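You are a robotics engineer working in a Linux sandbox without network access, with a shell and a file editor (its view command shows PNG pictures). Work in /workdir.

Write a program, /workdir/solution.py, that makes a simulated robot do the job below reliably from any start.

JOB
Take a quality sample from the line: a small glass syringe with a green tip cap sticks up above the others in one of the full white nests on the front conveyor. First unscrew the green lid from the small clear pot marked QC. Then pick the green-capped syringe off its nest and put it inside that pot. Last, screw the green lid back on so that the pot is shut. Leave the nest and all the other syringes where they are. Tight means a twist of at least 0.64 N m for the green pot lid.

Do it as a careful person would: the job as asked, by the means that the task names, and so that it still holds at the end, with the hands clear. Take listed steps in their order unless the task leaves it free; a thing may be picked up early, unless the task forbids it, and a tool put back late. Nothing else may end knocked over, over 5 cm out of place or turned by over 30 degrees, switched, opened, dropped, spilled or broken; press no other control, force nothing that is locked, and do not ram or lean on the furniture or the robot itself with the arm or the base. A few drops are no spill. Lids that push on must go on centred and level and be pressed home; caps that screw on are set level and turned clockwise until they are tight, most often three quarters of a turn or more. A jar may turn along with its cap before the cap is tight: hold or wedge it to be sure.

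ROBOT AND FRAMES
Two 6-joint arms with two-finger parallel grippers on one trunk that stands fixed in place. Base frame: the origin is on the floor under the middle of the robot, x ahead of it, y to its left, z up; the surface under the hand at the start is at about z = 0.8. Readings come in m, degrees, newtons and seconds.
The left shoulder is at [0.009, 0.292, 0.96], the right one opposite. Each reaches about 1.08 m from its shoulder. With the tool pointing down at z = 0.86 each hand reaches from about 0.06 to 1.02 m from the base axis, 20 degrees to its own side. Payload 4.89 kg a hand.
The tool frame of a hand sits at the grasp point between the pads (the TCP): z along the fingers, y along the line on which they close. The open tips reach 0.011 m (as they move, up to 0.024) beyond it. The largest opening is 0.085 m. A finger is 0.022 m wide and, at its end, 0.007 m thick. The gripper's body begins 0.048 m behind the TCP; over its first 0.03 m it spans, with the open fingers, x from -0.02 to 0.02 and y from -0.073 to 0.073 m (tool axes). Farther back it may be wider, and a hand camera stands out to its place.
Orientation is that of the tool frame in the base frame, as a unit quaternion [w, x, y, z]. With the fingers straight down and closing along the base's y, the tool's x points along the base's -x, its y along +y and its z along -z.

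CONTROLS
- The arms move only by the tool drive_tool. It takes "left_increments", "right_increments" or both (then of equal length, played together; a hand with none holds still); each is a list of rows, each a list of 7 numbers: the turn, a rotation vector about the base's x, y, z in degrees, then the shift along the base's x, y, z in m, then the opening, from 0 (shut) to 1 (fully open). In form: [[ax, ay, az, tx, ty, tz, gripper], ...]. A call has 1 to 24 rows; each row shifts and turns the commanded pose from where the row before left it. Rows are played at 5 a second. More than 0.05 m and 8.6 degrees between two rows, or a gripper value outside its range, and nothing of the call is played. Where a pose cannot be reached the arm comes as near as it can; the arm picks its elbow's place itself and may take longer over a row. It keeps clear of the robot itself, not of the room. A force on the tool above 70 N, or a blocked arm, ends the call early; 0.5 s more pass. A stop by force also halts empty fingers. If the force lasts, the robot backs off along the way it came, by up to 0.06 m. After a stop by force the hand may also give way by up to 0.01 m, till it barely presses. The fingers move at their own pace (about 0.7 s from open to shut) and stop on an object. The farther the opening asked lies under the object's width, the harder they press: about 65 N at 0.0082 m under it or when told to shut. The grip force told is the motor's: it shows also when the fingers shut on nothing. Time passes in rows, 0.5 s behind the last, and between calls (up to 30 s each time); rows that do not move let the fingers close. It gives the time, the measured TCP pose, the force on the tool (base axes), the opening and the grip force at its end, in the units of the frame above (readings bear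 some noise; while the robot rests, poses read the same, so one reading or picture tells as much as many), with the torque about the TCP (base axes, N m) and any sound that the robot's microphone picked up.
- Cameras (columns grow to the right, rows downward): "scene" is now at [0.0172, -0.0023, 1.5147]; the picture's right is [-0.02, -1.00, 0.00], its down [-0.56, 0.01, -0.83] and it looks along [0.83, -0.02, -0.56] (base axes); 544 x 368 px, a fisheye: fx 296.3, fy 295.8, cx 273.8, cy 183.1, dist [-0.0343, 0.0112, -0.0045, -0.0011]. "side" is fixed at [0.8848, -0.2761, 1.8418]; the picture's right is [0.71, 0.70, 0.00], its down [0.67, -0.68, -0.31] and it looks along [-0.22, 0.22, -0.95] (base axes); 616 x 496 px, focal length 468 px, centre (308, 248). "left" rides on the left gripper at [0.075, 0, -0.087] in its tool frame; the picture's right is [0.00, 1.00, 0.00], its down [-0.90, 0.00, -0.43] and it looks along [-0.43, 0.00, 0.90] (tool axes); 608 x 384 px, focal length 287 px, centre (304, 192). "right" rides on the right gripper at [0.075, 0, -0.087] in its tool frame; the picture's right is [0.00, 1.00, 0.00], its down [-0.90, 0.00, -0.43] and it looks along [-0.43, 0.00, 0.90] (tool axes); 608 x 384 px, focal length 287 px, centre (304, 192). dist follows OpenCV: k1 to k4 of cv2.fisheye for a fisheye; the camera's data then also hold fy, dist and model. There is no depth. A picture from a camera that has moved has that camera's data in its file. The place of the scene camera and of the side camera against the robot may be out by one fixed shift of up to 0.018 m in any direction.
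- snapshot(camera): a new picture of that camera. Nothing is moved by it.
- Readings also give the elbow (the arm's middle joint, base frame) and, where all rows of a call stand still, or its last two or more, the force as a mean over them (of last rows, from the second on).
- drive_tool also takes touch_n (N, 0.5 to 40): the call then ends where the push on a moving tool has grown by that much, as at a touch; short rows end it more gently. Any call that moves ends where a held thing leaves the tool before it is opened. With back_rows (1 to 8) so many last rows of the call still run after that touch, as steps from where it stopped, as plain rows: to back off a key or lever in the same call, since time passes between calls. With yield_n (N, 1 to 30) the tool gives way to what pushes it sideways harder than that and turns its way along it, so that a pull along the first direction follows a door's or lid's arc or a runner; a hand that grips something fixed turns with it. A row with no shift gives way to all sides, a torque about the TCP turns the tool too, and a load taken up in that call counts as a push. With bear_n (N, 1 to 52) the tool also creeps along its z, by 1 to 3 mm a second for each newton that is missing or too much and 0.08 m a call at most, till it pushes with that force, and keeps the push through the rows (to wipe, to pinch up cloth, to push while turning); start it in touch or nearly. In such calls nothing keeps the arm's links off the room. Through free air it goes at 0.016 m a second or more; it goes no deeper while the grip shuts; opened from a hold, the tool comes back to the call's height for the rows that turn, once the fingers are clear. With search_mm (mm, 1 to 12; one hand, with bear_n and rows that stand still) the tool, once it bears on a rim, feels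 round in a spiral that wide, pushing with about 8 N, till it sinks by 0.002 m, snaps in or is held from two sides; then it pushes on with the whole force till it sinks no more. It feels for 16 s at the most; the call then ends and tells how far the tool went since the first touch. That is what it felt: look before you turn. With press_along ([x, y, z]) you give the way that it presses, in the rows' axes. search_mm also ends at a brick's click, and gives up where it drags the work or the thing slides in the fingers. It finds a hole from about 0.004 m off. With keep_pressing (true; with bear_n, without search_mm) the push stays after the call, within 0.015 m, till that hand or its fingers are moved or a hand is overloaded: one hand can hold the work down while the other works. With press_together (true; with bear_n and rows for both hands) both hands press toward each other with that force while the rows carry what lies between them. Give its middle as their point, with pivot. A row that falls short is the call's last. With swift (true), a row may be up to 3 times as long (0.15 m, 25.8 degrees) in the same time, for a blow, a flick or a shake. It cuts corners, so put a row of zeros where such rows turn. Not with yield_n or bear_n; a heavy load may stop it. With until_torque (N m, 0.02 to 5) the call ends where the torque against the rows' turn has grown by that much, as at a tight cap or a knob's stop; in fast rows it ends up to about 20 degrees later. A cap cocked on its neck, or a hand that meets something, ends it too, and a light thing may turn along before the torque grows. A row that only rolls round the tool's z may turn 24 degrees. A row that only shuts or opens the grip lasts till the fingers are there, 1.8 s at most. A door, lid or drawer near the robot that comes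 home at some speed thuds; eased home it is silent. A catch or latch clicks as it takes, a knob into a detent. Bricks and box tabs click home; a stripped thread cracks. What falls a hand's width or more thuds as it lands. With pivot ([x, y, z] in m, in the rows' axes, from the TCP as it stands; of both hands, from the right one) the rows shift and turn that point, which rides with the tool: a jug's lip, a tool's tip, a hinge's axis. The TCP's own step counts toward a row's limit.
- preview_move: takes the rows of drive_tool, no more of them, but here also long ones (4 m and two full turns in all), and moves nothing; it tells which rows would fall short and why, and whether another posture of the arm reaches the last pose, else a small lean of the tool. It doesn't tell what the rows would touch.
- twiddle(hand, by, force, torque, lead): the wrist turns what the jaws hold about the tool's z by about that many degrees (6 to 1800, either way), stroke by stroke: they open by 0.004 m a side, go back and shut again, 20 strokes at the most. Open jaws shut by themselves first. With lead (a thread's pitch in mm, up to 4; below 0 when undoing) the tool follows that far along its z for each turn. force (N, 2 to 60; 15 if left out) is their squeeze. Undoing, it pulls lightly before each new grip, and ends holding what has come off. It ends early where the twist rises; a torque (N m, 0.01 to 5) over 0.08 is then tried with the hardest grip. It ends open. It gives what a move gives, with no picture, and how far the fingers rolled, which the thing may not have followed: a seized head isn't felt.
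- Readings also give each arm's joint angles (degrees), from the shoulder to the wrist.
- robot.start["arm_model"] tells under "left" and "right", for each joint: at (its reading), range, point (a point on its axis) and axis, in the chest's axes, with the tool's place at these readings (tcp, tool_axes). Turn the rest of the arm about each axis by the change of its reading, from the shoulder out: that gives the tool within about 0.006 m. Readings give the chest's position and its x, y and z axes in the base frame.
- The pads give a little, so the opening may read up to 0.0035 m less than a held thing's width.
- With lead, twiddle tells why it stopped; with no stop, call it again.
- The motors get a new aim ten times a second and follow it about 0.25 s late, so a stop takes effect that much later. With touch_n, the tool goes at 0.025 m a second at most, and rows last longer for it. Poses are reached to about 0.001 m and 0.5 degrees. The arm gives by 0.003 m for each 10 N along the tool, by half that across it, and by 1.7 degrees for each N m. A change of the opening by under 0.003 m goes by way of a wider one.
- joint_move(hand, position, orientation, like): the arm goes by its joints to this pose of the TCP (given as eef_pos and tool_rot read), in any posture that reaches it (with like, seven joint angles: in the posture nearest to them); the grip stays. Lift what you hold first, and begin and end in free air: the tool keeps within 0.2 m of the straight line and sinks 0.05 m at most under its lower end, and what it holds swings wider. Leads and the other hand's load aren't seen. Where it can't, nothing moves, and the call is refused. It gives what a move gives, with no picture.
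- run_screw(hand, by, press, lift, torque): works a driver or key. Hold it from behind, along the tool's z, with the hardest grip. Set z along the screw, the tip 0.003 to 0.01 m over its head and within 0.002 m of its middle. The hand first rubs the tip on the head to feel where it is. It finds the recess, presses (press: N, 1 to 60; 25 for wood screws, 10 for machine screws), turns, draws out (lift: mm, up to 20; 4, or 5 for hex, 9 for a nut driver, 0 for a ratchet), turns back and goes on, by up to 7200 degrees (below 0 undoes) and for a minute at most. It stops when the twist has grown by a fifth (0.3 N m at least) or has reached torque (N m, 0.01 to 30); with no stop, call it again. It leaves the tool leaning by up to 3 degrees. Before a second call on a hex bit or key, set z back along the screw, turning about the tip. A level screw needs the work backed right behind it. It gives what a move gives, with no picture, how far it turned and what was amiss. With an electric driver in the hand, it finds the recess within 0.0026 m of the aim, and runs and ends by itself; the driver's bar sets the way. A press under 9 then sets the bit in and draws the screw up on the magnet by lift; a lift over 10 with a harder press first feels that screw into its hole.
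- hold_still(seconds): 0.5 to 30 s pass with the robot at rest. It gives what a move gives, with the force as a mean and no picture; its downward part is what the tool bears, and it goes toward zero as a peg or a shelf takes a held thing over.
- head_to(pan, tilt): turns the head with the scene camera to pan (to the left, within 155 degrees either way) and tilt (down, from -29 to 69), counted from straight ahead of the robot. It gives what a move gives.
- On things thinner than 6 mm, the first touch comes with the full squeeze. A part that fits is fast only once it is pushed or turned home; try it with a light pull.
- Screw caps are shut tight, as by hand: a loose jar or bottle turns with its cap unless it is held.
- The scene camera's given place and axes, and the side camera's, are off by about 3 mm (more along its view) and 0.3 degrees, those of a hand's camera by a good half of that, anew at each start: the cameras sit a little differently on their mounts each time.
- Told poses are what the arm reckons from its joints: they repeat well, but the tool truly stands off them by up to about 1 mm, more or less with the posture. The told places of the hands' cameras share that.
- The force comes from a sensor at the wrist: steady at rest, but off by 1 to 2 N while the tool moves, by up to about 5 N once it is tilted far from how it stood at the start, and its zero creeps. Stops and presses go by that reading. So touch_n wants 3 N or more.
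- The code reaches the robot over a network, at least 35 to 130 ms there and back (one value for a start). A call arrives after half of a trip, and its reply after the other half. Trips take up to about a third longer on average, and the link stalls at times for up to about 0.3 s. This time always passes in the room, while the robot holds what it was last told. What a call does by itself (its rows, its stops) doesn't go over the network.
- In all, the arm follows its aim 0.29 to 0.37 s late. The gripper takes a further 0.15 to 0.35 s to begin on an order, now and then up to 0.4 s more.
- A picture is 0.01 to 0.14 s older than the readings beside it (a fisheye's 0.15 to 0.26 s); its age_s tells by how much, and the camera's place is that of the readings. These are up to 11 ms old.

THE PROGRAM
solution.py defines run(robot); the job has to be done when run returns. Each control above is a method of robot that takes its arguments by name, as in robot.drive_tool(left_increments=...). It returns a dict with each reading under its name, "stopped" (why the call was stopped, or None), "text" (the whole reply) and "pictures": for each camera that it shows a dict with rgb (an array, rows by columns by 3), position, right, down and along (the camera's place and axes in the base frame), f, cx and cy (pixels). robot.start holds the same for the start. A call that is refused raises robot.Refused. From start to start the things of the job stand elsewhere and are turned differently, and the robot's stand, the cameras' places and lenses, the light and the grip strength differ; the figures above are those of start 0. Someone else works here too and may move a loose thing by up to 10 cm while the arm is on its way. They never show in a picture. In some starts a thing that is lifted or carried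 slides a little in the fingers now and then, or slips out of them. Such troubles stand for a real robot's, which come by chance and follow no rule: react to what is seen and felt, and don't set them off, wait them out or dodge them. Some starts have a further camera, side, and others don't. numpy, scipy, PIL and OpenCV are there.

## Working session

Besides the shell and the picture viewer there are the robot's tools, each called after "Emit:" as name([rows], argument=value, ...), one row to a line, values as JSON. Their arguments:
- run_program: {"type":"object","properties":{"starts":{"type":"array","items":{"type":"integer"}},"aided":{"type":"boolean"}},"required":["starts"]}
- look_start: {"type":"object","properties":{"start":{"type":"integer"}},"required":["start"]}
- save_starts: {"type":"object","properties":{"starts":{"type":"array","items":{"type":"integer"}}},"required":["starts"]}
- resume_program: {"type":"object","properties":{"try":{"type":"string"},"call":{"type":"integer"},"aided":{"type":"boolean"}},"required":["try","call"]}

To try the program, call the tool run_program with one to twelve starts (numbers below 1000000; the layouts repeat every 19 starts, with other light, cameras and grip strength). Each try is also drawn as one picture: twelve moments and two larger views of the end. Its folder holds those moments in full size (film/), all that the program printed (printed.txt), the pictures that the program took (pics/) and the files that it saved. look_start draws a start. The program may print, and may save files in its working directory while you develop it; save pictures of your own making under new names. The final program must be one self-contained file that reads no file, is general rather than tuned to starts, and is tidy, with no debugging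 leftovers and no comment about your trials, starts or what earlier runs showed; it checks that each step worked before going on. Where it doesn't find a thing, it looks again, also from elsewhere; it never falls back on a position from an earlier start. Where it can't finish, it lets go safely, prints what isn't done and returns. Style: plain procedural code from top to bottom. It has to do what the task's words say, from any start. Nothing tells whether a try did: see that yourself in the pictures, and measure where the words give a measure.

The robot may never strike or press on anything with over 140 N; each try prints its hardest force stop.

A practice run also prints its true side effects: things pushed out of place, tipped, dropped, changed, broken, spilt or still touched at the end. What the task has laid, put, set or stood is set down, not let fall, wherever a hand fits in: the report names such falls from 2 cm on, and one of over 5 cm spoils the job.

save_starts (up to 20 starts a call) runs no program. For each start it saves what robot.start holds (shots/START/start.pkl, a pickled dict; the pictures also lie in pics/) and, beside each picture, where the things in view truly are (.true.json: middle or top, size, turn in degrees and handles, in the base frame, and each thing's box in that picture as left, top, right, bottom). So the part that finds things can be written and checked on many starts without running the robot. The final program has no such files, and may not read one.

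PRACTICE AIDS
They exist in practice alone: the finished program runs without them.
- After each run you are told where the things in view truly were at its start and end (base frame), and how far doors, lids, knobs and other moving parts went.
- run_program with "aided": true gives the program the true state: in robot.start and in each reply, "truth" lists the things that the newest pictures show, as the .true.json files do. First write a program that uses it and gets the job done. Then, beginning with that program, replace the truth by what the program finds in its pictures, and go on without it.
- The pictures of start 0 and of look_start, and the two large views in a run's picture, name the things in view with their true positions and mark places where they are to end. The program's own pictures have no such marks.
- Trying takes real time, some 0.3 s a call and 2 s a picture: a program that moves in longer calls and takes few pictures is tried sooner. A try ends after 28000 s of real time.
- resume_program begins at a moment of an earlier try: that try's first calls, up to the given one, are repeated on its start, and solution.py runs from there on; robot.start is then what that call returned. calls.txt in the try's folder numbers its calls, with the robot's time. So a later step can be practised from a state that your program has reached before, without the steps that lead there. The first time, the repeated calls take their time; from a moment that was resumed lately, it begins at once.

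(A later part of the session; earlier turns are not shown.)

```bash
cd /workdir; r=$(ls -d runs/* | tail -1); cut -c1-150 $r/log.txt
```

```text
1 t1.9 drive r [0.5496, -0.3297, 1.1402] y-0.1 l-0.0 F[-0.3, 0.1, 0.3] Tz0.01 w0.0853 g0.0 
>>> hold_pot []
>>> find_pot []
2 t3.1 head_ r [0.5496, -0.3297, 1.1401] y-0.1 l-0.0 F[-0.1, -0.4, -0.1] Tz0.01 w0.0853 g0.2 
3 snap scene
      TRUE quality sample pot ([0.54, 0.103, 0.841], -90.0, 0)
      TRUE green capped syringe ([0.876, -0.085, 0.948], -90.0, 0)
      TRUE green pot lid ([0.54, 0.103, 0.879], -90.0, 0)
      TRUE steel tray ([0.672, 0.173, 0.809], -88.0, 0)
   <<< find_lid = [0.5356, 0.1055, 0.8877]
   <<< find_pot = [0.5356, 0.1055, 0.8865]
4 t6.3 joint l [0.4229, 0.2329, 1.0166] y131.4 l-70.1 F[2.7, -0.6, -3.5] Tz-0.22 w0.0853 g0.0 
5 t8.0 drive l [0.4362, 0.2181, 0.9263] y131.3 l-70.1 F[3.0, 0.1, -3.0] Tz-0.34 w0.0853 g0.1 
6 snap left
      TRUE reject pot ([0.665, -0.027, 0.841], -90.0, 0)
   <<< find_lid = [0.5443, 0.1011, 0.883]
7 t9.9 drive l [0.4784, 0.176, 0.8429] y131.4 l-70.0 F[2.7, -0.3, -3.3] Tz-0.27 w0.0853 g0.1 
8 snap left
   <<< find_lid = [0.543, 0.1024, 0.8844]
9 t11.0 drive l [0.5031, 0.1466, 0.8372] y131.4 l-70.0 F[2.3, -0.1, -3.9] Tz-0.24 w0.0853 g0.0 
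10 snap left
   <<< find_lid = [0.5425, 0.1029, 0.8843]
11 t12.4 drive l [0.5383, 0.1082, 0.8377] y131.5 l-69.9 F[2.5, -0.3, -3.4] Tz-0.25 w0.0853 g0.1 
12 snap left
   <<< find_lid = [0.5421, 0.1028, 0.884]
13 t14.4 drive l [0.5382, 0.1084, 0.838] y131.3 l-70.0 F[2.4, -0.2, -3.6] Tz-0.25 w0.0583 g67.9 
14 snap left
      TRUE quality sample pot ([0.542, 0.104, 0.841], -90.0, 0)
      TRUE green pot lid ([0.542, 0.104, 0.879], -90.0, 0)
   <<< find_lid = [0.5439, 0.1037, 0.8841]
   <<< hold_pot = {'top': [0.5439, 0.1037, 0.8841], 'yaw': 131.5227, 'shut': [0.5439, 0.1037, 0.8841]}
>>> free_spot [{'top': [0.5439, 0.1037, 0.8841], 'yaw': 131.5227, 'shut': [0.5439, 0.1037, 0.8841]}]
15 t17.8 drive r [0.554, -0.0961, 1.0975] y90.0 l-0.2 F[-0.3, -0.8, 0.3] Tz0.01 w0.0853 g0.1 
16 snap right
      TRUE quality sample pot ([0.542, 0.104, 0.842], -90.0, 0)
   <<< free_spot = [0.5539, -0.0663, 0.7976]
>>> gauge_pot [{'top': [0.5439, 0.1037, 0.8841], 'yaw': 131.5227, 'shut': [0.5439, 0.1037, 0.8841]}]
17 t19.7 drive r [0.5429, 0.1045, 1.0436] y131.6 l0.0 F[0.1, -0.7, 0.0] Tz0.01 w0.0853 g0.1 
18 t21.2 drive r [0.5448, 0.1037, 0.9236] y131.6 l0.2 F[0.0, -0.1, 0.4] Tz0.03 w0.0853 g0.1 
19 snap right
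      TRUE quality sample pot ([0.542, 0.104, 0.841], -90.0, 0)
   <<< find_lid = [0.5416, 0.103, 0.8852]
20 t23.5 drive r [0.5448, 0.1036, 0.9238] y131.6 l0.2 F[0.1, -0.4, 0.6] Tz0.01 w0.0155 g0.1 
21 t27.5 drive r [0.5435, 0.1029, 0.9108] y131.6 l0.1 F[0.3, -0.1, 1.3] Tz0.01 w0.0152 g0.1 ['stopped in row 17 (right hand): the force on the tool ch
22 t28.4 drive r [0.5414, 0.1028, 0.9163] y131.6 l0.1 F[0.0, -1.1, -0.5] Tz-0.01 w0.0155 g0.2 
23 t30.2 drive r [0.5414, 0.1029, 0.9168] y131.6 l0.2 F[-0.1, -0.3, -0.1] Tz0.01 w0.0663 g0.1 
24 t32.3 drive r [0.5412, 0.103, 0.8938] y176.4 l0.3 F[0.1, -0.3, 0.2] Tz0.01 w0.0663 g0.1 
>>> grip_lid_centred []
25 t33.4 hold_ r [0.5413, 0.103, 0.894] y176.4 l0.3 F[-0.2, -0.2, 0.4] Tz0.02 w0.0663 g0.1 
26 t35.3 drive r [0.5413, 0.1034, 0.8944] y176.4 l0.3 F[0.5, 0.4, 0.3] Tz0.02 w0.0508 g68.2 
27 t36.4 hold_ r [0.5413, 0.1034, 0.8944] y176.4 l0.3 F[0.4, 0.4, -0.1] Tz0.01 w0.0508 g68.4 
   <<< grip_lid_centred = [-0.0619, -0.9981, -0.0018]
28 t38.1 drive r [0.5413, 0.1034, 0.8944] y176.4 l0.3 F[0.1, -0.1, 0.0] Tz0.02 w0.0663 g0.1 
29 t41.3 drive r [0.5412, 0.1035, 0.8946] y86.4 l0.3 F[-0.1, -0.5, -0.3] Tz0.0 w0.0663 g0.0 
>>> grip_lid_centred []
30 t42.5 hold_ r [0.5412, 0.1035, 0.8945] y86.5 l0.3 F[-0.2, -0.6, 0.0] Tz0.0 w0.0663 g0.0 
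31 t45.0 drive r [0.5416, 0.1035, 0.8948] y86.5 l0.3 F[0.5, -0.5, 2.8] Tz-0.01 w0.0505 g68.1 
32 t46.1 hold_ r [0.5417, 0.1035, 0.8948] y86.5 l0.3 F[0.4, -0.6, 2.6] Tz0.0 w0.0505 g68.5 
   <<< grip_lid_centred = [-0.9981, 0.0608, 0.0002]
33 t47.7 drive r [0.5418, 0.1036, 0.894] y86.5 l0.3 F[-0.3, -0.5, 0.1] Tz0.01 w0.066 g0.0 
   <<< gauge_pot = None shift [-0.0002 -0.0003 -0.0013]
>>> unscrew [{'top': [0.5417, 0.1034, 0.8865], 'yaw': 131.5227, 'shut': [0.5439, 0.1037, 0.8841], 'bench': 0.8}]
34 t48.6 drive r [0.5418, 0.1026, 0.8949] y86.5 l0.3 F[-0.4, -0.1, 0.2] Tz0.01 w0.066 g0.1 
35 t50.5 drive r [0.5418, 0.1026, 0.8951] y86.5 l0.2 F[-0.3, -0.4, 2.7] Tz-0.01 w0.0505 g67.3 
36 t55.7 drive r [0.5421, 0.1034, 0.896] y176.4 l0.0 F[2.7, 0.1, 5.1] Tz0.01 w0.0505 g67.8 
37 t58.2 drive r [0.5426, 0.1035, 0.8961] y176.4 l0.0 F[-0.1, -0.3, 0.3] Tz0.0 w0.066 g0.1 
38 t61.5 drive r [0.5404, 0.1034, 0.8945] y86.5 l-0.0 F[0.4, 0.1, 0.1] Tz0.01 w0.066 g0.1 
39 t63.5 drive r [0.541, 0.1031, 0.8951] y86.5 l0.1 F[3.3, -0.4, 1.9] Tz0.02 w0.0508 g68.3 
40 t66.6 drive r [0.5416, 0.1036, 0.8961] y176.2 l-0.2 F[3.6, 0.4, 0.2] Tz-0.07 w0.0508 g68.9 
41 t68.5 drive r [0.5402, 0.1029, 0.8958] y176.4 l-0.0 F[-0.4, -0.1, 0.1] Tz-0.01 w0.0663 g0.1 
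42 t71.7 drive r [0.541, 0.1034, 0.8957] y86.8 l0.1 F[-0.3, -0.2, -0.3] Tz0.01 w0.0663 g0.0 
43 t73.6 drive r [0.5417, 0.1031, 0.8964] y86.6 l0.1 F[0.6, 0.1, 0.2] Tz0.01 w0.0505 g68.1 
44 t76.6 drive r [0.5415, 0.1037, 0.8973] y176.6 l-0.2 F[2.7, 0.1, 0.2] Tz-0.05 w0.0505 g68.0 
45 t81.5 drive r [0.5413, 0.1031, 0.9178] y176.6 l-0.3 F[-0.4, -0.2, -0.1] Tz-0.01 w0.0505 g68.0 
   <<< unscrew = None
>>> set_lid_down [[0.5539, -0.0663, 0.8]]
46 t84.7 drive r [0.5545, -0.0662, 0.9182] y90.0 l-0.2 F[-0.5, -0.2, 0.2] Tz-0.01 w0.0505 g68.3 
47 t86.4 drive r [0.554, -0.0663, 0.8348] y90.0 l-0.2 F[-0.4, 0.1, 0.5] Tz0.03 w0.0505 g67.4 
48 t89.9 drive r [0.5536, -0.0663, 0.8229] y90.0 l-0.3 F[-0.3, -0.1, 1.0] Tz0.01 w0.0505 g68.3 ['stopped in row 15 (right hand): the force on the tool
49 t91.6 drive r [0.5536, -0.0663, 0.8229] y90.0 l-0.3 F[-0.2, 0.0, 0.3] Tz0.01 w0.066 g0.1 
50 t93.4 drive r [0.5543, -0.0661, 1.0005] y90.0 l-0.2 F[-0.4, -0.4, -0.5] Tz-0.01 w0.066 g0.0 
   <<< set_lid_down = None
51 snap left
      TRUE quality sample pot ([0.542, 0.104, 0.842], -90.0, 0)
      TRUE green pot lid ([0.554, -0.066, 0.807], 93.0, 0)
>>> pick_syringe []
>>> find_syringe []
52 t95.3 drive r [0.5541, -0.066, 0.9999] y90.0 l-0.3 F[-0.6, -0.4, -0.4] Tz0.01 w0.0849 g0.2 
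53 t98.2 drive r [0.7605, -0.2007, 1.1195] y20.0 l20.1 F[0.0, 0.1, -0.5] Tz-0.03 w0.0849 g0.0 
54 snap right
55 t99.9 drive r [0.759, -0.0393, 1.1204] y10.0 l20.2 F[-0.5, -1.1, -0.6] Tz0.02 w0.0849 g0.1 
56 snap right
   <<< caps_in = [[0.8775, -0.0854, 0.9276]]
   <<< find_syringe = [0.8775, -0.0854, 0.9276]
57 t101.6 drive r [0.86, -0.144, 1.0402] y17.5 l30.0 F[-0.1, -0.3, 0.1] Tz-0.01 w0.0849 g0.3 
58 snap right
59 t102.9 drive r [0.8287, -0.048, 1.0397] y17.0 l29.7 F[0.9, -1.0, -0.2] Tz0.04 w0.0849 g0.0 
60 snap right
   <<< caps_in = [[0.8769, -0.0857, 0.928]]
61 t104.5 drive r [0.8532, -0.0927, 1.0237] y17.0 l29.6 F[0.3, -0.4, -0.3] Tz0.02 w0.0403 g0.1 
62 snap right
   <<< cap_near = [0.8768, -0.0859, 0.9279]
63 t105.8 drive r [0.8711, -0.0876, 0.9903] y17.0 l29.7 F[0.2, -1.2, -0.3] Tz0.09 w0.0403 g0.1 
64 snap right
   <<< cap_near = [0.877, -0.0859, 0.9281]
65 t107.9 drive r [0.8709, -0.0877, 0.9905] y17.0 l29.7 F[0.2, -1.2, -0.2] Tz0.08 w0.0164 g69.8 
66 t109.2 drive r [0.8709, -0.0878, 1.0151] y17.0 l29.7 F[0.3, -0.8, -1.1] Tz0.03 w0.0164 g70.1 
   <<< pick_syringe = 30
>>> put_in_pot [{'top': [0.5417, 0.1034, 0.8865], 'yaw': 131.5227, 'shut': [0.5439, 0.1037, 0.8841], 'bench': 0.8}, 30]
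67 t113.2 drive r [0.5325, 0.1127, 1.0154] y131.6 l15.3 F[0.5, -1.1, -0.2] Tz-0.03 w0.0164 g69.5 
68 snap right
      TRUE green capped syringe ([0.535, 0.109, 0.973], 25.0, 14)
69 t115.0 drive r [0.533, 0.1134, 0.9505] y131.5 l15.0 F[-0.6, -0.2, 0.4] Tz-0.03 w0.0164 g69.4 
70 t116.6 drive r [0.5453, 0.0996, 0.9182] y131.5 l15.0 F[-0.4, -0.7, 0.7] Tz-0.04 w0.0164 g69.6 
71 t121.2 drive r [0.5452, 0.0998, 0.9023] y131.5 l15.0 F[-0.3, -0.7, 1.4] Tz-0.03 w0.0164 g69.6 ['stopped in row 20 (right hand): the force on the to
72 t122.0 drive r [0.5455, 0.0999, 0.9036] y131.5 l15.0 F[-0.8, -0.7, 0.5] Tz-0.02 w0.0164 g69.8 
73 t123.5 drive r [0.5455, 0.1, 0.9035] y131.5 l15.0 F[-1.0, 0.0, 0.5] Tz-0.01 w0.0236 g0.0 
74 t125.0 drive r [0.5414, 0.1023, 1.0232] y131.4 l0.2 F[-0.5, -0.3, 0.1] Tz0.01 w0.0236 g0.0 
75 snap left
      TRUE green capped syringe ([0.541, 0.105, 0.835], 32.0, 25)
   <<< put_in_pot = None
>>> pick_lid [{'top': [0.5417, 0.1034, 0.8865], 'yaw': 131.5227, 'shut': [0.5439, 0.1037, 0.8841], 'bench': 0.8}, [0.5539, -0.0663, 0.8]]
76 t126.9 drive r [0.5541, -0.0661, 1.0153] y90.0 l0.5 F[-0.6, 0.2, 0.2] Tz-0.01 w0.0853 g0.0 
77 snap right
      TRUE green capped syringe ([0.542, 0.105, 0.835], 32.0, 25)
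   <<< find_lid = [0.5537, -0.0661, 0.8125]
78 t128.6 drive r [0.5532, -0.0659, 0.8552] y90.2 l0.3 F[-0.5, -0.5, 0.9] Tz-0.01 w0.0853 g0.1 
79 snap right
   <<< find_lid = [0.5538, -0.0653, 0.8132]
80 t130.2 drive r [0.5537, -0.0658, 0.8459] y90.2 l0.3 F[-0.4, -0.3, 0.7] Tz-0.02 w0.0663 g0.1 
81 t131.4 drive r [0.554, -0.0646, 0.8225] y90.2 l0.3 F[-0.3, -0.4, 0.8] Tz0.01 w0.0663 g0.0 
82 t133.3 drive r [0.554, -0.0647, 0.8224] y90.2 l0.3 F[-0.4, -0.2, 0.7] Tz0.02 w0.0505 g69.3 
83 snap right
      TRUE green pot lid ([0.554, -0.066, 0.808], 93.0, 0)
   <<< pick_lid = None
>>> seat_lid [{'top': [0.5417, 0.1034, 0.8865], 'yaw': 131.5227, 'shut': [0.5439, 0.1037, 0.8841], 'bench': 0.8}]
84 t135.0 drive r [0.5538, -0.0648, 0.9213] y90.2 l0.3 F[-0.1, -0.1, -0.1] Tz0.0 w0.0505 g68.5 
85 t138.2 drive r [0.5423, 0.1031, 0.9197] y176.3 l0.2 F[-0.1, -0.7, 0.1] Tz0.01 w0.0505 g69.0 
86 snap right
      TRUE green capped syringe ([0.542, 0.105, 0.835], 32.0, 26)
      TRUE green pot lid ([0.543, 0.103, 0.905], 179.0, 1)
87 t142.3 drive r [0.5427, 0.1032, 0.9053] y176.3 l0.3 F[0.1, -0.7, 1.6] Tz0.01 w0.0505 g69.3 ['stopped in row 17 (right hand): the force on the tool 
88 t144.0 drive r [0.5427, 0.1032, 0.9054] y176.3 l0.3 F[-0.2, -0.6, 0.8] Tz0.02 w0.066 g0.2 
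89 snap left
      TRUE green pot lid ([0.542, 0.104, 0.882], -179.0, 0)
   <<< seat_lid = None
>>> screw_shut [{'top': [0.5417, 0.1034, 0.8865], 'yaw': 131.5227, 'shut': [0.5439, 0.1037, 0.8841], 'bench': 0.8}]
90 t144.9 drive r [0.5412, 0.103, 0.897] y176.8 l0.3 F[-0.4, -0.3, 1.1] Tz0.01 w0.066 g0.1 
91 t146.0 hold_ r [0.5413, 0.1031, 0.8972] y176.8 l0.2 F[-0.1, -0.7, 0.5] Tz0.02 w0.066 g0.0 
92 t147.9 drive r [0.5413, 0.1034, 0.8975] y176.8 l0.2 F[0.1, 0.2, 0.7] Tz0.0 w0.0505 g68.0 
93 t153.1 drive r [0.5416, 0.1035, 0.8968] y86.7 l0.4 F[1.6, 1.7, 0.7] Tz0.05 w0.0505 g68.2 
94 t154.8 drive r [0.5416, 0.1026, 0.8979] y86.6 l0.4 F[0.0, -0.2, 0.4] Tz0.01 w0.066 g0.0 
95 t158.1 drive r [0.5412, 0.1045, 0.8962] y176.7 l-0.0 F[-0.1, -0.4, 0.7] Tz-0.01 w0.066 g0.1 
96 t159.2 hold_ r [0.5412, 0.1045, 0.8962] y176.6 l-0.0 F[-0.5, -0.6, 0.7] Tz-0.01 w0.066 g0.1 
97 t161.2 drive r [0.5413, 0.1037, 0.8967] y176.6 l0.1 F[0.0, -0.5, 0.3] Tz0.0 w0.0508 g68.5 
98 t166.5 drive r [0.5418, 0.1043, 0.8955] y86.8 l0.2 F[1.0, -0.3, 0.7] Tz0.06 w0.0508 g68.1 
99 t168.2 drive r [0.5418, 0.1042, 0.8965] y86.8 l0.1 F[-0.1, -0.2, 0.3] Tz0.01 w0.0663 g0.0 
100 t171.4 drive r [0.5411, 0.1031, 0.8948] y176.4 l0.1 F[0.1, -0.1, -0.1] Tz0.0 w0.0663 g0.1 
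101 t172.6 hold_ r [0.5411, 0.1031, 0.8948] y176.3 l0.1 F[-0.2, -0.3, 0.2] Tz0.0 w0.0663 g0.1 
102 t174.4 drive r [0.5412, 0.1035, 0.8951] y176.3 l0.1 F[0.2, 0.3, 0.4] Tz-0.01 w0.0505 g67.7 
103 t178.8 drive r [0.5416, 0.1033, 0.8945] y106.3 l0.4 F[0.5, 1.0, 0.5] Tz-0.51 w0.0505 g67.4 ['stopped in row 20 (right hand): the torque grew by th
104 t180.0 hold_ r [0.5415, 0.1033, 0.8944] y106.5 l0.4 F[0.1, 0.4, 0.6] Tz-0.48 w0.0505 g67.8 
105 t181.0 drive r [0.5413, 0.1032, 0.8944] y105.2 l0.3 F[-0.3, -0.6, 0.4] Tz0.09 w0.0505 g67.8 
106 t182.2 hold_ r [0.5414, 0.1032, 0.8944] y105.2 l0.4 F[-0.3, -0.7, 0.2] Tz0.14 w0.0505 g67.5 
107 t183.2 drive r [0.5412, 0.1031, 0.8944] y103.6 l0.4 F[0.1, -0.8, 0.3] Tz0.5 w0.0505 g67.9 
108 t184.4 hold_ r [0.5412, 0.1031, 0.8944] y103.5 l0.4 F[0.2, -1.1, 0.3] Tz0.5 w0.0505 g67.6 
109 t185.4 drive r [0.5411, 0.103, 0.8944] y100.9 l0.3 F[0.2, -0.8, 0.3] Tz0.63 w0.0505 g67.6 
110 t186.6 hold_ r [0.5412, 0.1031, 0.8944] y101.0 l0.3 F[0.4, -0.7, 0.3] Tz0.62 w0.0505 g67.6 
111 t187.6 drive r [0.5411, 0.103, 0.8944] y98.8 l0.3 F[0.5, -1.2, 0.5] Tz0.74 w0.0505 g67.8 
112 t188.8 hold_ r [0.5411, 0.103, 0.8944] y98.8 l0.3 F[0.2, -1.4, 0.4] Tz0.74 w0.0505 g67.5 
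113 t189.8 drive r [0.5411, 0.103, 0.8944] y96.5 l0.3 F[0.7, -0.8, 0.8] Tz0.81 w0.0505 g68.1 
114 t191.0 hold_ r [0.5411, 0.103, 0.8944] y96.5 l0.3 F[0.6, -0.9, 0.5] Tz0.8 w0.0505 g67.8 
115 t192.0 drive r [0.5411, 0.103, 0.8944] y94.0 l0.3 F[0.5, -0.8, 0.6] Tz0.91 w0.0505 g68.1 
116 t193.2 hold_ r [0.5411, 0.103, 0.8944] y94.0 l0.3 F[0.0, -0.9, 0.6] Tz0.91 w0.0505 g67.8 
117 t194.2 drive r [0.5411, 0.103, 0.8944] y91.8 l0.3 F[0.5, -1.1, 0.2] Tz1.06 w0.0505 g67.6 
118 t195.4 hold_ r [0.5411, 0.103, 0.8944] y91.8 l0.3 F[0.4, -0.7, 0.1] Tz1.05 w0.0505 g67.7 
119 t197.0 drive r [0.5411, 0.103, 0.8944] y89.8 l0.3 F[0.0, -0.5, 0.1] Tz0.0 w0.066 g0.1 
   <<< screw_shut = None
120 t198.7 drive r [0.5415, 0.1033, 1.066] y91.8 l0.3 F[-0.2, -0.4, 0.3] Tz-0.02 w0.066 g0.0 
121 snap left
      TRUE quality sample pot ([0.541, 0.103, 0.842], -91.0, 0)
      TRUE green capped syringe ([0.541, 0.104, 0.835], 32.0, 26)
      TRUE green pot lid ([0.541, 0.103, 0.879], -82.0, 0)
   <<< find_lid = [0.5431, 0.1026, 0.8845]
122 t200.7 drive l [0.5376, 0.1077, 0.838] y130.7 l-69.9 F[2.8, -0.5, -4.0] Tz-0.27 w0.0853 g0.1 
123 t201.9 drive l [0.4715, 0.1827, 0.8584] y131.8 l-69.9 F[2.9, -0.7, -3.7] Tz-0.25 w0.0853 g0.0 
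124 snap left
      TRUE quality sample pot ([0.541, 0.103, 0.841], -92.0, 0)
```

```bash
cd /workdir && cat dev/sol.py
```

```text
"""Take a quality sample: open the QC pot, put the green-capped syringe in, screw the pot shut.

The left hand holds the pot on the bench from the side. The right hand works from above.
Lengths are in metres and angles in degrees, in the base frame.
"""
import cv2
import numpy as np
from scipy.optimize import least_squares
from scipy.spatial.transform import Rotation

UP = np.array([0.0, 0.0, 1.0])
BENCH = 0.8

LID_RADIUS = 0.0254
LID_HEIGHT = 0.0152
SHUT_HEIGHT = 0.0865
RIM_HEIGHT = 0.083
PITCH = 0.0038
TWIST = 0.95

CAP_RADIUS = 0.0046
CAP_LENGTH = 0.021
CAP_TO_FLANGE = 0.052

FULL_OPENING = 0.085
LID_OPENING = 0.066
LID_GRIP = 0.008
STROKE = 90
HOLD_LEAN = -70

now = {}


class Trouble(Exception):
    """A step that cannot be finished."""


def note(reply):
    now.update(reply)
    return reply


def tcp(hand):
    return np.array(now[hand + "_eef_pos"], float)


def attitude(hand):
    return Rotation.from_quat(np.roll(now[hand + "_tool_rot"], -1))


def width(hand):
    return now[hand + "_gripper_width"]


def tool(yaw, lean=0.0):
    return Rotation.from_euler("ZY", [yaw, 180 - lean], degrees=True)


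def heading(yaw):
    return np.array([np.cos(np.radians(yaw)), np.sin(np.radians(yaw)), 0.0])


def bearing(hand, place):
    d = place - np.array(now["arm_model"][hand]["point"][0])
    return np.degrees(np.arctan2(d[1], d[0]))


def at(place, z):
    return np.array([place[0], place[1], z])


def apart(a, b):
    return np.hypot(a[0] - b[0], a[1] - b[1])


def drive(robot, hand, steps, **options):
    rows = [[*map(float, step), float(now[hand + "_opening"] / FULL_OPENING)] for step in steps]
    for i in range(0, len(rows), 24):
        reply = note(robot.drive_tool(**{hand + "_increments": rows[i:i + 24]}, **options))
        if reply["stopped"]:
            return reply["stopped"]
    return None


def move(robot, hand, place, yaw=None, lean=None, step=0.035, **options):
    old = now[hand + "_angles"]
    new = np.array([old[0] if yaw is None else yaw, old[1] if lean is None else lean], float)
    shift = place - tcp(hand)
    count = int(max(np.linalg.norm(shift) / step, np.linalg.norm(new - old) / 7)) + 1
    turns = [attitude(hand)] + [tool(*(old + (new - old) * (i + 1) / count)) for i in range(count)]
    steps = [[*(b * a.inv()).as_rotvec(degrees=True), *shift / count] for a, b in zip(turns, turns[1:])]
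    stop = drive(robot, hand, steps, **options)
    note_angles(hand, (old[0] + new[0]) / 2)
    return stop


def note_angles(hand, about):
    x, y, z = attitude(hand).as_matrix().T
    yaw = np.degrees(np.arctan2(-y[0], y[1]))
    now[hand + "_angles"] = np.array([about + (yaw - about + 180) % 360 - 180, np.degrees(np.arctan2(-x[2], -z[2]))])


def go(robot, hand, place, yaw=None, lean=None, step=0.035):
    stop = move(robot, hand, place, yaw, lean, step)
    if np.linalg.norm(tcp(hand) - place) > 0.006:
        raise Trouble(f"the {hand} hand did not get to {np.round(place, 3)}: {stop or 'out of reach'}")


def feel(robot, hand, place, force=4, step=0.001):
    return move(robot, hand, place, step=step, touch_n=force)


def grip(robot, hand, opening):
    now[hand + "_opening"] = opening
    drive(robot, hand, np.zeros((3, 6)))


def rest(robot):
    note(robot.hold_still(seconds=0.6))


def screw(robot, angle, step, **options):
    count = int(np.ceil(abs(angle) / step))
    stop = drive(robot, "right", [[0, 0, angle / count, 0, 0, PITCH * angle / count / 360]] * count, **options)
    note_angles("right", now["right_angles"][0])
    return stop


def look(robot, camera):
    pic = dict(note(robot.snapshot(camera=camera))["pictures"][camera])
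    if camera == "right":
        pic["position"] = pic["position"] + attitude("right").apply(now["camera_shift"])
    return pic


def project(pic, points):
    d = np.asarray(points, float) - pic["position"]
    x, y, z = d @ pic["right"], d @ pic["down"], d @ pic["along"]
    if pic.get("model") == "fisheye":
        r = np.maximum(np.hypot(x, y), 1e-9)
        angle = np.arctan2(r, z)
        scale = angle * np.polyval([*pic["dist"][::-1], 1], angle ** 2) / r
    else:
        scale = 1 / np.maximum(z, 1e-3)
    return np.stack([pic["cx"] + pic["f"] * x * scale, pic["cy"] + pic.get("fy", pic["f"]) * y * scale], -1) - 0.5


def ray(pic, pixel):
    x = (pixel[0] + 0.5 - pic["cx"]) / pic["f"]
    y = (pixel[1] + 0.5 - pic["cy"]) / pic.get("fy", pic["f"])
    z = 1.0
    if pic.get("model") == "fisheye":
        angle = r = max(np.hypot(x, y), 1e-9)
        for _ in range(8):
            angle = r / np.polyval([*pic["dist"][::-1], 1], angle ** 2)
        z = r / np.tan(angle)
    d = x * pic["right"] + y * pic["down"] + z * pic["along"]
    return d / np.linalg.norm(d)


def at_height(pic, pixel, z):
    d = ray(pic, pixel)
    return pic["position"] + d * (z - pic["position"][2]) / min(d[2], -1e-3)


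def pixel_size(pic, place):
    return np.linalg.norm(place - pic["position"]) / pic["f"]


def blobs(pic, channel=1, least=0.11):
    rgb = pic["rgb"].astype(np.float32)
    grey = rgb[::4, ::4].reshape(-1, 3)
    grey = grey[(grey.min(1) > 50) & (grey.max(1) < 245) & (grey.min(1) > 0.7 * grey.max(1))]
    if len(grey) > 100:
        rgb /= np.median(grey / grey.mean(1, keepdims=True), axis=0)
    rgb = cv2.GaussianBlur(rgb, (0, 0), 0.8)
    excess = rgb[..., channel] - np.delete(rgb, channel, 2).max(2)
    mask = (excess > least * (rgb[..., channel] + 25)) & (excess > 9)
    count, labels, stats, middles = cv2.connectedComponentsWithStats(mask.astype(np.uint8))
    return [{"pic": pic, "excess": excess, "mask": (labels == i).astype(np.uint8), "middle": middles[i],
             "area": stats[i, 4]} for i in range(1, count) if stats[i, 4] >= 12]


def outline(blob, thin):
    x, y, w, h = cv2.boundingRect(blob["mask"])
    x0, y0 = max(x - 5, 0), max(y - 5, 0)
    box = np.s_[y0:y + h + 5, x0:x + w + 5]
    excess = blob["excess"][box]
    level = excess / np.maximum(cv2.dilate(excess, np.ones((5, 5))), 8) * cv2.dilate(blob["mask"][box], np.ones((3, 3)))
    fine = (cv2.resize(level, None, fx=3, fy=3) > 0.45).astype(np.uint8)
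    size = int(3 * thin) | 1
    fine = cv2.morphologyEx(fine, cv2.MORPH_CLOSE, np.ones((5, 5)))
    fine = cv2.morphologyEx(fine, cv2.MORPH_OPEN, cv2.getStructuringElement(cv2.MORPH_ELLIPSE, (size, size)))
    found = cv2.findContours(fine, cv2.RETR_EXTERNAL, cv2.CHAIN_APPROX_NONE)[0]
    return (max(found, key=cv2.contourArea)[:, 0] - 1) / 3 + [x0, y0] if found else None


def circle(centre, radius):
    a = np.radians(np.arange(0, 360, 5))
    return centre + radius * np.stack([np.cos(a), np.sin(a), 0 * a], 1)


def extents(pixels):
    return (pixels @ circle(0, 1)[::2, :2].T).max(0)


def fit_lid(blob, z):
    pic = blob["pic"]
    guess = at(at_height(pic, blob["middle"], z - LID_HEIGHT / 2), z)
    size = pixel_size(pic, guess)
    if not 0.4 < blob["area"] * size ** 2 / (np.pi * LID_RADIUS ** 2) < 4:
        return None
    edge = outline(blob, 0.007 / size)
    if edge is None:
        return None
    seen = extents(edge)

    def ring(top, drop=0.0):
        return extents(project(pic, circle(top - drop * UP, LID_RADIUS)))

    upper = ring(guess) >= ring(guess, LID_HEIGHT)

    def misfit(top):
        return np.r_[(seen - ring(top))[upper], (top[2] - z) / 0.01]

    top = least_squares(misfit, guess, loss="soft_l1", f_scale=0.7, x_scale=1e-3).x
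    off = np.abs(seen - np.maximum(ring(top), ring(top, LID_HEIGHT))) * size
    return top if off[upper].mean() < 0.001 and off.max() < 0.008 and abs(top[2] - z) < 0.025 else None


def find_lid(pic, z, near, within, channel=1):
    tops = [top for top in (fit_lid(blob, z) for blob in blobs(pic, channel)) if top is not None]
    return min((top for top in tops if apart(top, near) < within), key=lambda top: apart(top, near), default=None)


def cap_sized(blob, place):
    return 0.2 < blob["area"] * pixel_size(blob["pic"], place) ** 2 / (2 * CAP_RADIUS * CAP_LENGTH) < 2.6


def caps_in(one, two):
    found = []
    others = blobs(two)
    for a in blobs(one):
        for b in others:
            u, v = ray(one, a["middle"]), ray(two, b["middle"])
            s, t = np.linalg.lstsq(np.c_[u, -v], two["position"] - one["position"], rcond=None)[0]
            p, q = one["position"] + s * u, two["position"] + t * v
            if min(s, t) > 0.05 and np.linalg.norm(p - q) < 0.005 and cap_sized(a, p) and cap_sized(b, q):
                found.append((p + q) / 2)
    return found


def cap_near(pic, place, within):
    found = []
    for blob in blobs(pic):
        seen = pic["position"] + ray(pic, blob["middle"]) * np.linalg.norm(place - pic["position"])
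        if cap_sized(blob, seen) and np.linalg.norm(seen - place) < within:
            found.append(seen)
    return min(found, key=lambda seen: np.linalg.norm(seen - place), default=None)


def find_pot(robot):
    for pan, tilt in ((0, 48), (20, 55), (-20, 55), (0, 35)):
        note(robot.head_to(pan=pan, tilt=tilt))
        top = find_lid(look(robot, "scene"), BENCH + SHUT_HEIGHT, (0.55, 0.0), 0.42)
        if top is not None:
            return at(top, BENCH + SHUT_HEIGHT)
    raise Trouble("the pot with the green lid is not to be seen")


def hold_pot(robot):
    top = find_pot(robot)
    for attempt in range(5):
        yaw = bearing("left", top) + 165
        back = heading(yaw)
        if attempt == 0:
            note(robot.joint_move(hand="left", position=(top + 0.17 * back + 0.13 * UP).tolist(),
                                  orientation=np.roll(tool(yaw, HOLD_LEAN).as_quat(), 1).tolist(),
                                  like=[15, 0, 0, 125, 20, -55, -10]))
            note_angles("left", yaw)
        else:
            go(robot, "left", top + 0.17 * back + 0.07 * UP, yaw)
        for gap, height in ((0.15, 0.04), (0.10, -0.04), (0.06, -0.047), (0.007, -0.047)):
            go(robot, "left", top + gap * back + height * UP, step=0.02)
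            old, top = top, find_lid(look(robot, "left"), top[2], top, 0.2)
            if top is None or apart(top, old) > max(0.006, gap / 4):
                break
        else:
            grip(robot, "left", 0.0)
            top = find_lid(look(robot, "left"), top[2], top, 0.02)
            if top is not None and 0.054 < width("left") < 0.064:
                return {"top": top, "yaw": yaw, "shut": top}
            grip(robot, "left", FULL_OPENING)
        go(robot, "left", tcp("left") + max(0.06 - gap, 0) * back)
        go(robot, "left", at(tcp("left"), old[2] + 0.07))
        if top is None:
            go(robot, "left", old + 0.2 * back + 0.1 * UP)
            top = find_pot(robot)
    raise Trouble("the left hand could not take hold of the pot")


def grip_lid_centred(robot):
    rest(robot)
    free = np.array(now["right_force"])
    grip(robot, "right", 0.0)
    across = attitude("right").apply([0, 1, 0])
    for _ in range(5):
        rest(robot)
        push = (now["right_force"] - free) @ across
        if abs(push) < 0.8:
            break
        drive(robot, "right", [[0, 0, 0, *np.clip(push * 0.0003, -0.003, 0.003) * across]])
    if not has_lid():
        raise Trouble("the right hand did not get hold of the lid")
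    return across


def has_lid():
    return 0.045 < width("right") < 0.054


def gauge_pot(robot, pot):
    go(robot, "right", pot["top"] + 0.16 * UP, pot["yaw"], 0)
    go(robot, "right", pot["top"] + 0.04 * UP)
    seen = find_lid(look(robot, "right"), pot["top"][2], pot["top"], 0.015)
    if seen is None:
        raise Trouble("the right hand's camera does not see the lid on the pot")
    grip(robot, "right", 0.015)
    if not feel(robot, "right", seen + 0.012 * UP):
        raise Trouble("the lid is not felt where it is seen")
    top = at(seen, tcp("right")[2] - 0.0243)
    go(robot, "right", top + 0.03 * UP)
    grip(robot, "right", LID_OPENING)
    for side in (1, -1):
        go(robot, "right", top + LID_GRIP * UP, pot["yaw"] + side * STROKE / 2)
        across = grip_lid_centred(robot)
        top = top + ((tcp("right") - top) @ across) * across
        grip(robot, "right", LID_OPENING)
    now["camera_shift"] = tool(pot["yaw"]).inv().apply(top - seen)
    pot["top"] = top
    pot["bench"] = top[2] - SHUT_HEIGHT


def unscrew(robot, pot):
    for stroke in range(9):
        rise = min(stroke * PITCH * STROKE / 360, 0.003)
        go(robot, "right", pot["top"] + (LID_GRIP + rise) * UP, pot["yaw"] - STROKE / 2)
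        grip(robot, "right", 0.0)
        if not has_lid():
            raise Trouble("the right hand did not get hold of the lid")
        screw(robot, STROKE, 4 if stroke == 0 else 7.5)
        if stroke >= 2 and not feel(robot, "right", tcp("right") + 0.02 * UP):
            return
        grip(robot, "right", LID_OPENING)
    raise Trouble("the lid does not come off")


def free_spot(robot, pot):
    wanted = at(pot["top"] + [0.01, -0.17, 0], pot["top"][2] - SHUT_HEIGHT)
    go(robot, "right", wanted + [0, -0.03, 0.3], 90, 0)
    pic = look(robot, "right")
    dx, dy = np.meshgrid(np.arange(-0.12, 0.2, 0.002), np.arange(-0.18, 0.17, 0.002))
    places = wanted + np.stack([dx, dy, 0 * dx], -1)
    plan = cv2.remap(cv2.GaussianBlur(pic["rgb"].astype(np.float32), (0, 0), 1.5),
                     project(pic, places).astype(np.float32), None, cv2.INTER_LINEAR)
    edges = (cv2.morphologyEx(plan, cv2.MORPH_GRADIENT, np.ones((3, 3))) / (plan + 30)).max(2) > 0.09
    room = 0.002 * cv2.distanceTransform((~edges & (plan.min(2) > 50)).astype(np.uint8), cv2.DIST_L2, 5)
    score = np.minimum(room, 0.08) - 0.2 * np.hypot(dx, dy) - (dx < -0.01) - (dx > 0.1) - (dy > 0.06)
    best = np.unravel_index(score.argmax(), score.shape)
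    if room[best] < 0.035:
        raise Trouble("there is no free place for the lid")
    return places[best]


def set_lid_down(robot, spot):
    go(robot, "right", at(spot, tcp("right")[2]), 90, step=0.025)
    go(robot, "right", spot + (LID_HEIGHT + LID_GRIP + 0.012) * UP, step=0.02)
    if not feel(robot, "right", spot + LID_HEIGHT * UP):
        raise Trouble("the bench is not felt under the lid")
    grip(robot, "right", LID_OPENING)
    go(robot, "right", spot + 0.2 * UP)


def find_syringe(robot):
    grip(robot, "right", FULL_OPENING)
    pics = []
    for place, yaw in (((0.76, -0.2, 1.12), 20), ((0.76, -0.04, 1.12), 10), ((0.72, 0.1, 1.14), 10),
                       ((0.82, -0.28, 1.14), 30)):
        go(robot, "right", np.array(place), yaw, 20)
        pics.append(look(robot, "right"))
        for earlier in pics[:-1]:
            for cap in caps_in(earlier, pics[-1]):
                if cap[2] > BENCH + 0.1 and 0.7 < cap[0] < 1.2 and abs(cap[1]) < 0.45:
                    return cap
    raise Trouble("the green-capped syringe is not to be seen")


def has_syringe():
    return 0.006 < width("right") < 0.02


def pick_syringe(robot):
    for _ in range(4):
        cap = find_syringe(robot)
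        yaw, lean = bearing("right", cap) - 5, 30
        along, across = tool(yaw, lean).apply([[0, 0, 1], [0, 1, 0]])
        flange = cap + CAP_TO_FLANGE * UP
        pics = []
        for side in (-1, 1):
            go(robot, "right", flange - 0.07 * along + 0.05 * side * across, yaw, lean)
            pics.append(look(robot, "right"))
        cap = next((c for c in caps_in(*pics) if np.linalg.norm(c - cap) < 0.02), None)
        if cap is None:
            continue
        flange = cap + CAP_TO_FLANGE * UP
        now["right_opening"] = 0.04
        for gap in (0.05, 0.012):
            go(robot, "right", flange - gap * along, step=0.015)
            if cap_near(look(robot, "right"), cap, 0.004) is None:
                break
        else:
            grip(robot, "right", 0.0)
            if has_syringe():
                go(robot, "right", tcp("right") + 0.025 * UP, step=0.01)
                return lean
            grip(robot, "right", 0.04)
        go(robot, "right", flange - 0.09 * along)
    raise Trouble("the syringe could not be picked")


def put_in_pot(robot, pot, lean):
    rim = at(pot["top"], pot["bench"] + RIM_HEIGHT)
    flange = np.array([0, 0, 0.012])
    tip = flange + 0.063 * np.array([np.sin(np.radians(lean)), 0, np.cos(np.radians(lean))])
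    turn = tool(pot["yaw"], lean - 15)
    over = rim - turn.apply(tip)
    go(robot, "right", at(over, tcp("right")[2]), pot["yaw"], lean - 15, step=0.025)
    look(robot, "right")
    go(robot, "right", over - 0.005 * UP, step=0.015)
    go(robot, "right", rim - turn.apply([0, 0, 0.02]) + 0.016 * UP, step=0.008)
    feel(robot, "right", tcp("right") - 0.022 * UP)
    drive(robot, "right", [[0, 0, 0, 0, 0, 0.0015]])
    grip(robot, "right", width("right") + 0.007)
    go(robot, "right", rim + 0.14 * UP, lean=0)
    look(robot, "left")


def pick_lid(robot, pot, spot):
    top = spot + LID_HEIGHT * UP
    now["right_opening"] = FULL_OPENING
    for _ in range(5):
        for height in (0.2, 0.04):
            go(robot, "right", top + height * UP, 90)
            old, top = top, find_lid(look(robot, "right"), top[2], top, 0.3)
            if top is None:
                raise Trouble("the lid is not to be seen")
            top[2] = old[2]
            if apart(old, top) > 0.01:
                break
        else:
            now["right_opening"] = LID_OPENING
            go(robot, "right", top + 0.03 * UP)
            go(robot, "right", top + LID_GRIP * UP, step=0.008)
            grip(robot, "right", 0.0)
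            if has_lid():
                look(robot, "right")
                return
            grip(robot, "right", FULL_OPENING)
    raise Trouble("the lid could not be picked up")


def seat_lid(robot, pot):
    over = pot["top"] + (LID_GRIP + 0.026) * UP
    go(robot, "right", at(tcp("right"), over[2]), step=0.02)
    go(robot, "right", over, pot["yaw"] + STROKE / 2, step=0.025)
    look(robot, "right")
    feel(robot, "right", pot["top"] + (LID_GRIP - 0.003) * UP)
    grip(robot, "right", LID_OPENING)
    look(robot, "left")


def screw_shut(robot, pot):
    turned = 0
    for _ in range(8):
        start = pot["yaw"] + STROKE / 2
        go(robot, "right", pot["top"] + (LID_GRIP + max(0.003 - PITCH * turned / 360, 0.001)) * UP, start)
        rest(robot)
        zero = now["right_ft_torque"][2]
        grip(robot, "right", 0.0)
        if screw(robot, -STROKE, 4, until_torque=0.3):
            for _ in range(14):
                rest(robot)
                if now["right_ft_torque"][2] - zero > TWIST:
                    grip(robot, "right", LID_OPENING)
                    return
                screw(robot, -2.5, 1.5)
        turned += start - now["right_angles"][0]
        grip(robot, "right", LID_OPENING)
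    raise Trouble("the lid does not get tight")


def run(robot):
    now.clear()
    note(robot.start)
    now.update(left_opening=FULL_OPENING, right_opening=FULL_OPENING, camera_shift=np.zeros(3))
    note_angles("left", 0)
    note_angles("right", 0)
    try:
        go(robot, "right", np.array([0.55, -0.33, 1.14]))
        pot = hold_pot(robot)
        spot = free_spot(robot, pot)
        gauge_pot(robot, pot)
        spot[2] = pot["bench"]
        unscrew(robot, pot)
        set_lid_down(robot, spot)
        look(robot, "left")
        lean = pick_syringe(robot)
        put_in_pot(robot, pot, lean)
        pick_lid(robot, pot, spot)
        seat_lid(robot, pot)
        screw_shut(robot, pot)
        go(robot, "right", pot["top"] + 0.18 * UP)
        find_lid(look(robot, "left"), pot["shut"][2], pot["shut"], 0.02)
        grip(robot, "left", FULL_OPENING)
        go(robot, "left", tcp("left") + 0.1 * heading(pot["yaw"]) + 0.02 * UP)
        look(robot, "left")
    except Trouble as why:
        print("Not done:", why)
```

```bash
cd /workdir && cat dev/wrap.py dev/build.sh; cat dev/trace.txt; cat mont.py; ls runs; cat runs/009_start1/printed.txt | head -50
```

```text
# ---- practice logging wrapper
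import functools, traceback
np.set_printoptions(precision=4, suppress=True, linewidth=250)
_log = []
def _short(v):
    if isinstance(v, dict): return {k: _short(x) for k, x in v.items() if k in ('top', 'yaw', 'shut', 'bench', 'cap', 'axis', 'spot')}
    if isinstance(v, (list, tuple)): return [_short(x) for x in v]
    if isinstance(v, np.ndarray): return v.round(4).tolist() if v.size < 10 else v.shape
    if isinstance(v, (float, np.floating)): return round(float(v), 4)
    if isinstance(v, _Proxy): return ''
    return v
class _Proxy:
    def __init__(s, r): s._r = r; s.start = r.start; s.Refused = r.Refused; s.n = 0; s.last = {}; s.ev = []
    def __getattr__(s, name):
        f = getattr(s._r, name)
        def g(**kw):
            s.n += 1
            r = f(**kw)
            if name == 'preview_move':
                _log.append(f'{s.n} preview {r["text"]}'); return r
            h = 'left' if 'left_increments' in kw or kw.get('hand') == 'left' else 'right'
            extra = [l for l in r['text'].split('\n') if not l.startswith(('left_', 'right_', 'chest', 'head', 't:', 'right joints', 'left joints', 'taken'))]
            if name == 'snapshot':
                _log.append(f'{s.n} snap {kw["camera"]}')
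                for t in r.get('truth') or []:
                    if t['name'] in ('quality sample pot', 'green pot lid', 'green capped syringe', 'reject pot', 'steel tray'):
                        v = (t['centre'], t.get('yaw'), t.get('tilt'))
                        if s.last.get(t['name']) != v: _log.append(f'      TRUE {t["name"]} {v}')
                        s.last[t['name']] = v
            else:
                x, y, z = Rotation.from_quat(np.roll(r[h + '_tool_rot'], -1)).as_matrix().T
                _log.append(f"{s.n} t{r['t']} {name[:5]} {h[0]} {r[h+'_eef_pos']} y{np.degrees(np.arctan2(-y[0], y[1])):.1f} l{np.degrees(np.arctan2(-x[2], -z[2])):.1f} F{r[h+'_force']} Tz{r[h+'_ft_torque'][2]} w{r[h+'_gripper_width']} g{r[h+'_grasp_force']} {[e[:110] for e in extra] or ''}")
                s.ev += [f'{s.n}:{e[:130]}' for e in extra if 'as was asked' not in e and 'amount asked' not in e and 'held still' not in e]
            return r
        return g
def _traced(f):
    @functools.wraps(f)
    def g(*a, **k):
        step = bool(a) and isinstance(a[0], _Proxy)
        if step: _log.append(f'>>> {f.__name__} {_short(a[1:])}')
        r = f(*a, **k)
        _log.append(f'   <<< {f.__name__} = {_short(r)}' + (f' shift {now["camera_shift"]}' if f.__name__ == 'gauge_pot' else ''))
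        return r
    return g
for _n in TRACE:
    if _n in globals(): globals()[_n] = _traced(globals()[_n])
_run = globals().get('_test', run)
def run(robot):
    p = _Proxy(robot)
    try:
        _run(p)
    except Exception:
        print(traceback.format_exc()[-900:])
    print('EVENTS', p.ev)
    open('log.txt', 'w').write('\n'.join(_log) + '\n')
#!/bin/bash
cd /workdir
{ cat dev/sol.py; [ -n "$1" ] && cat $1; python3 - <<'P'
import re
names=re.findall(r'^def (\w+)\((\w*)',open('dev/sol.py').read(),re.M)
print('TRACE =',[n for n,a in names if (a=='robot' and n not in 'drive move go feel grip rest screw look run carry'.split()) or n in 'find_lid caps_in cap_near'.split()+open('dev/trace.txt').read().split()])
P
cat dev/wrap.py; } > solution.py; python3 -c "import solution"
import sys, cv2, numpy as np
def mont(files, cols, out, scale=1.0):
    ims=[cv2.imread(f) if isinstance(f,str) else f for f in files]
    ims=[cv2.resize(i,None,fx=scale,fy=scale,interpolation=cv2.INTER_AREA if scale<1 else cv2.INTER_CUBIC) for i in ims]
    h=max(i.shape[0] for i in ims); w=max(i.shape[1] for i in ims)
    rows=(len(ims)+cols-1)//cols
    M=np.zeros((rows*h,cols*w,3),np.uint8)
    for k,i in enumerate(ims):
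        M[(k//cols)*h:(k//cols)*h+i.shape[0],(k%cols)*w:(k%cols)*w+i.shape[1]]=i
    cv2.imwrite(out,M)
if __name__=='__main__':
    mont(sys.argv[4:],int(sys.argv[1]),sys.argv[3],float(sys.argv[2]))
002_start0
003_start0
004_start0
005_start0
006_start0
007_start0
009_start1
EVENTS []
```

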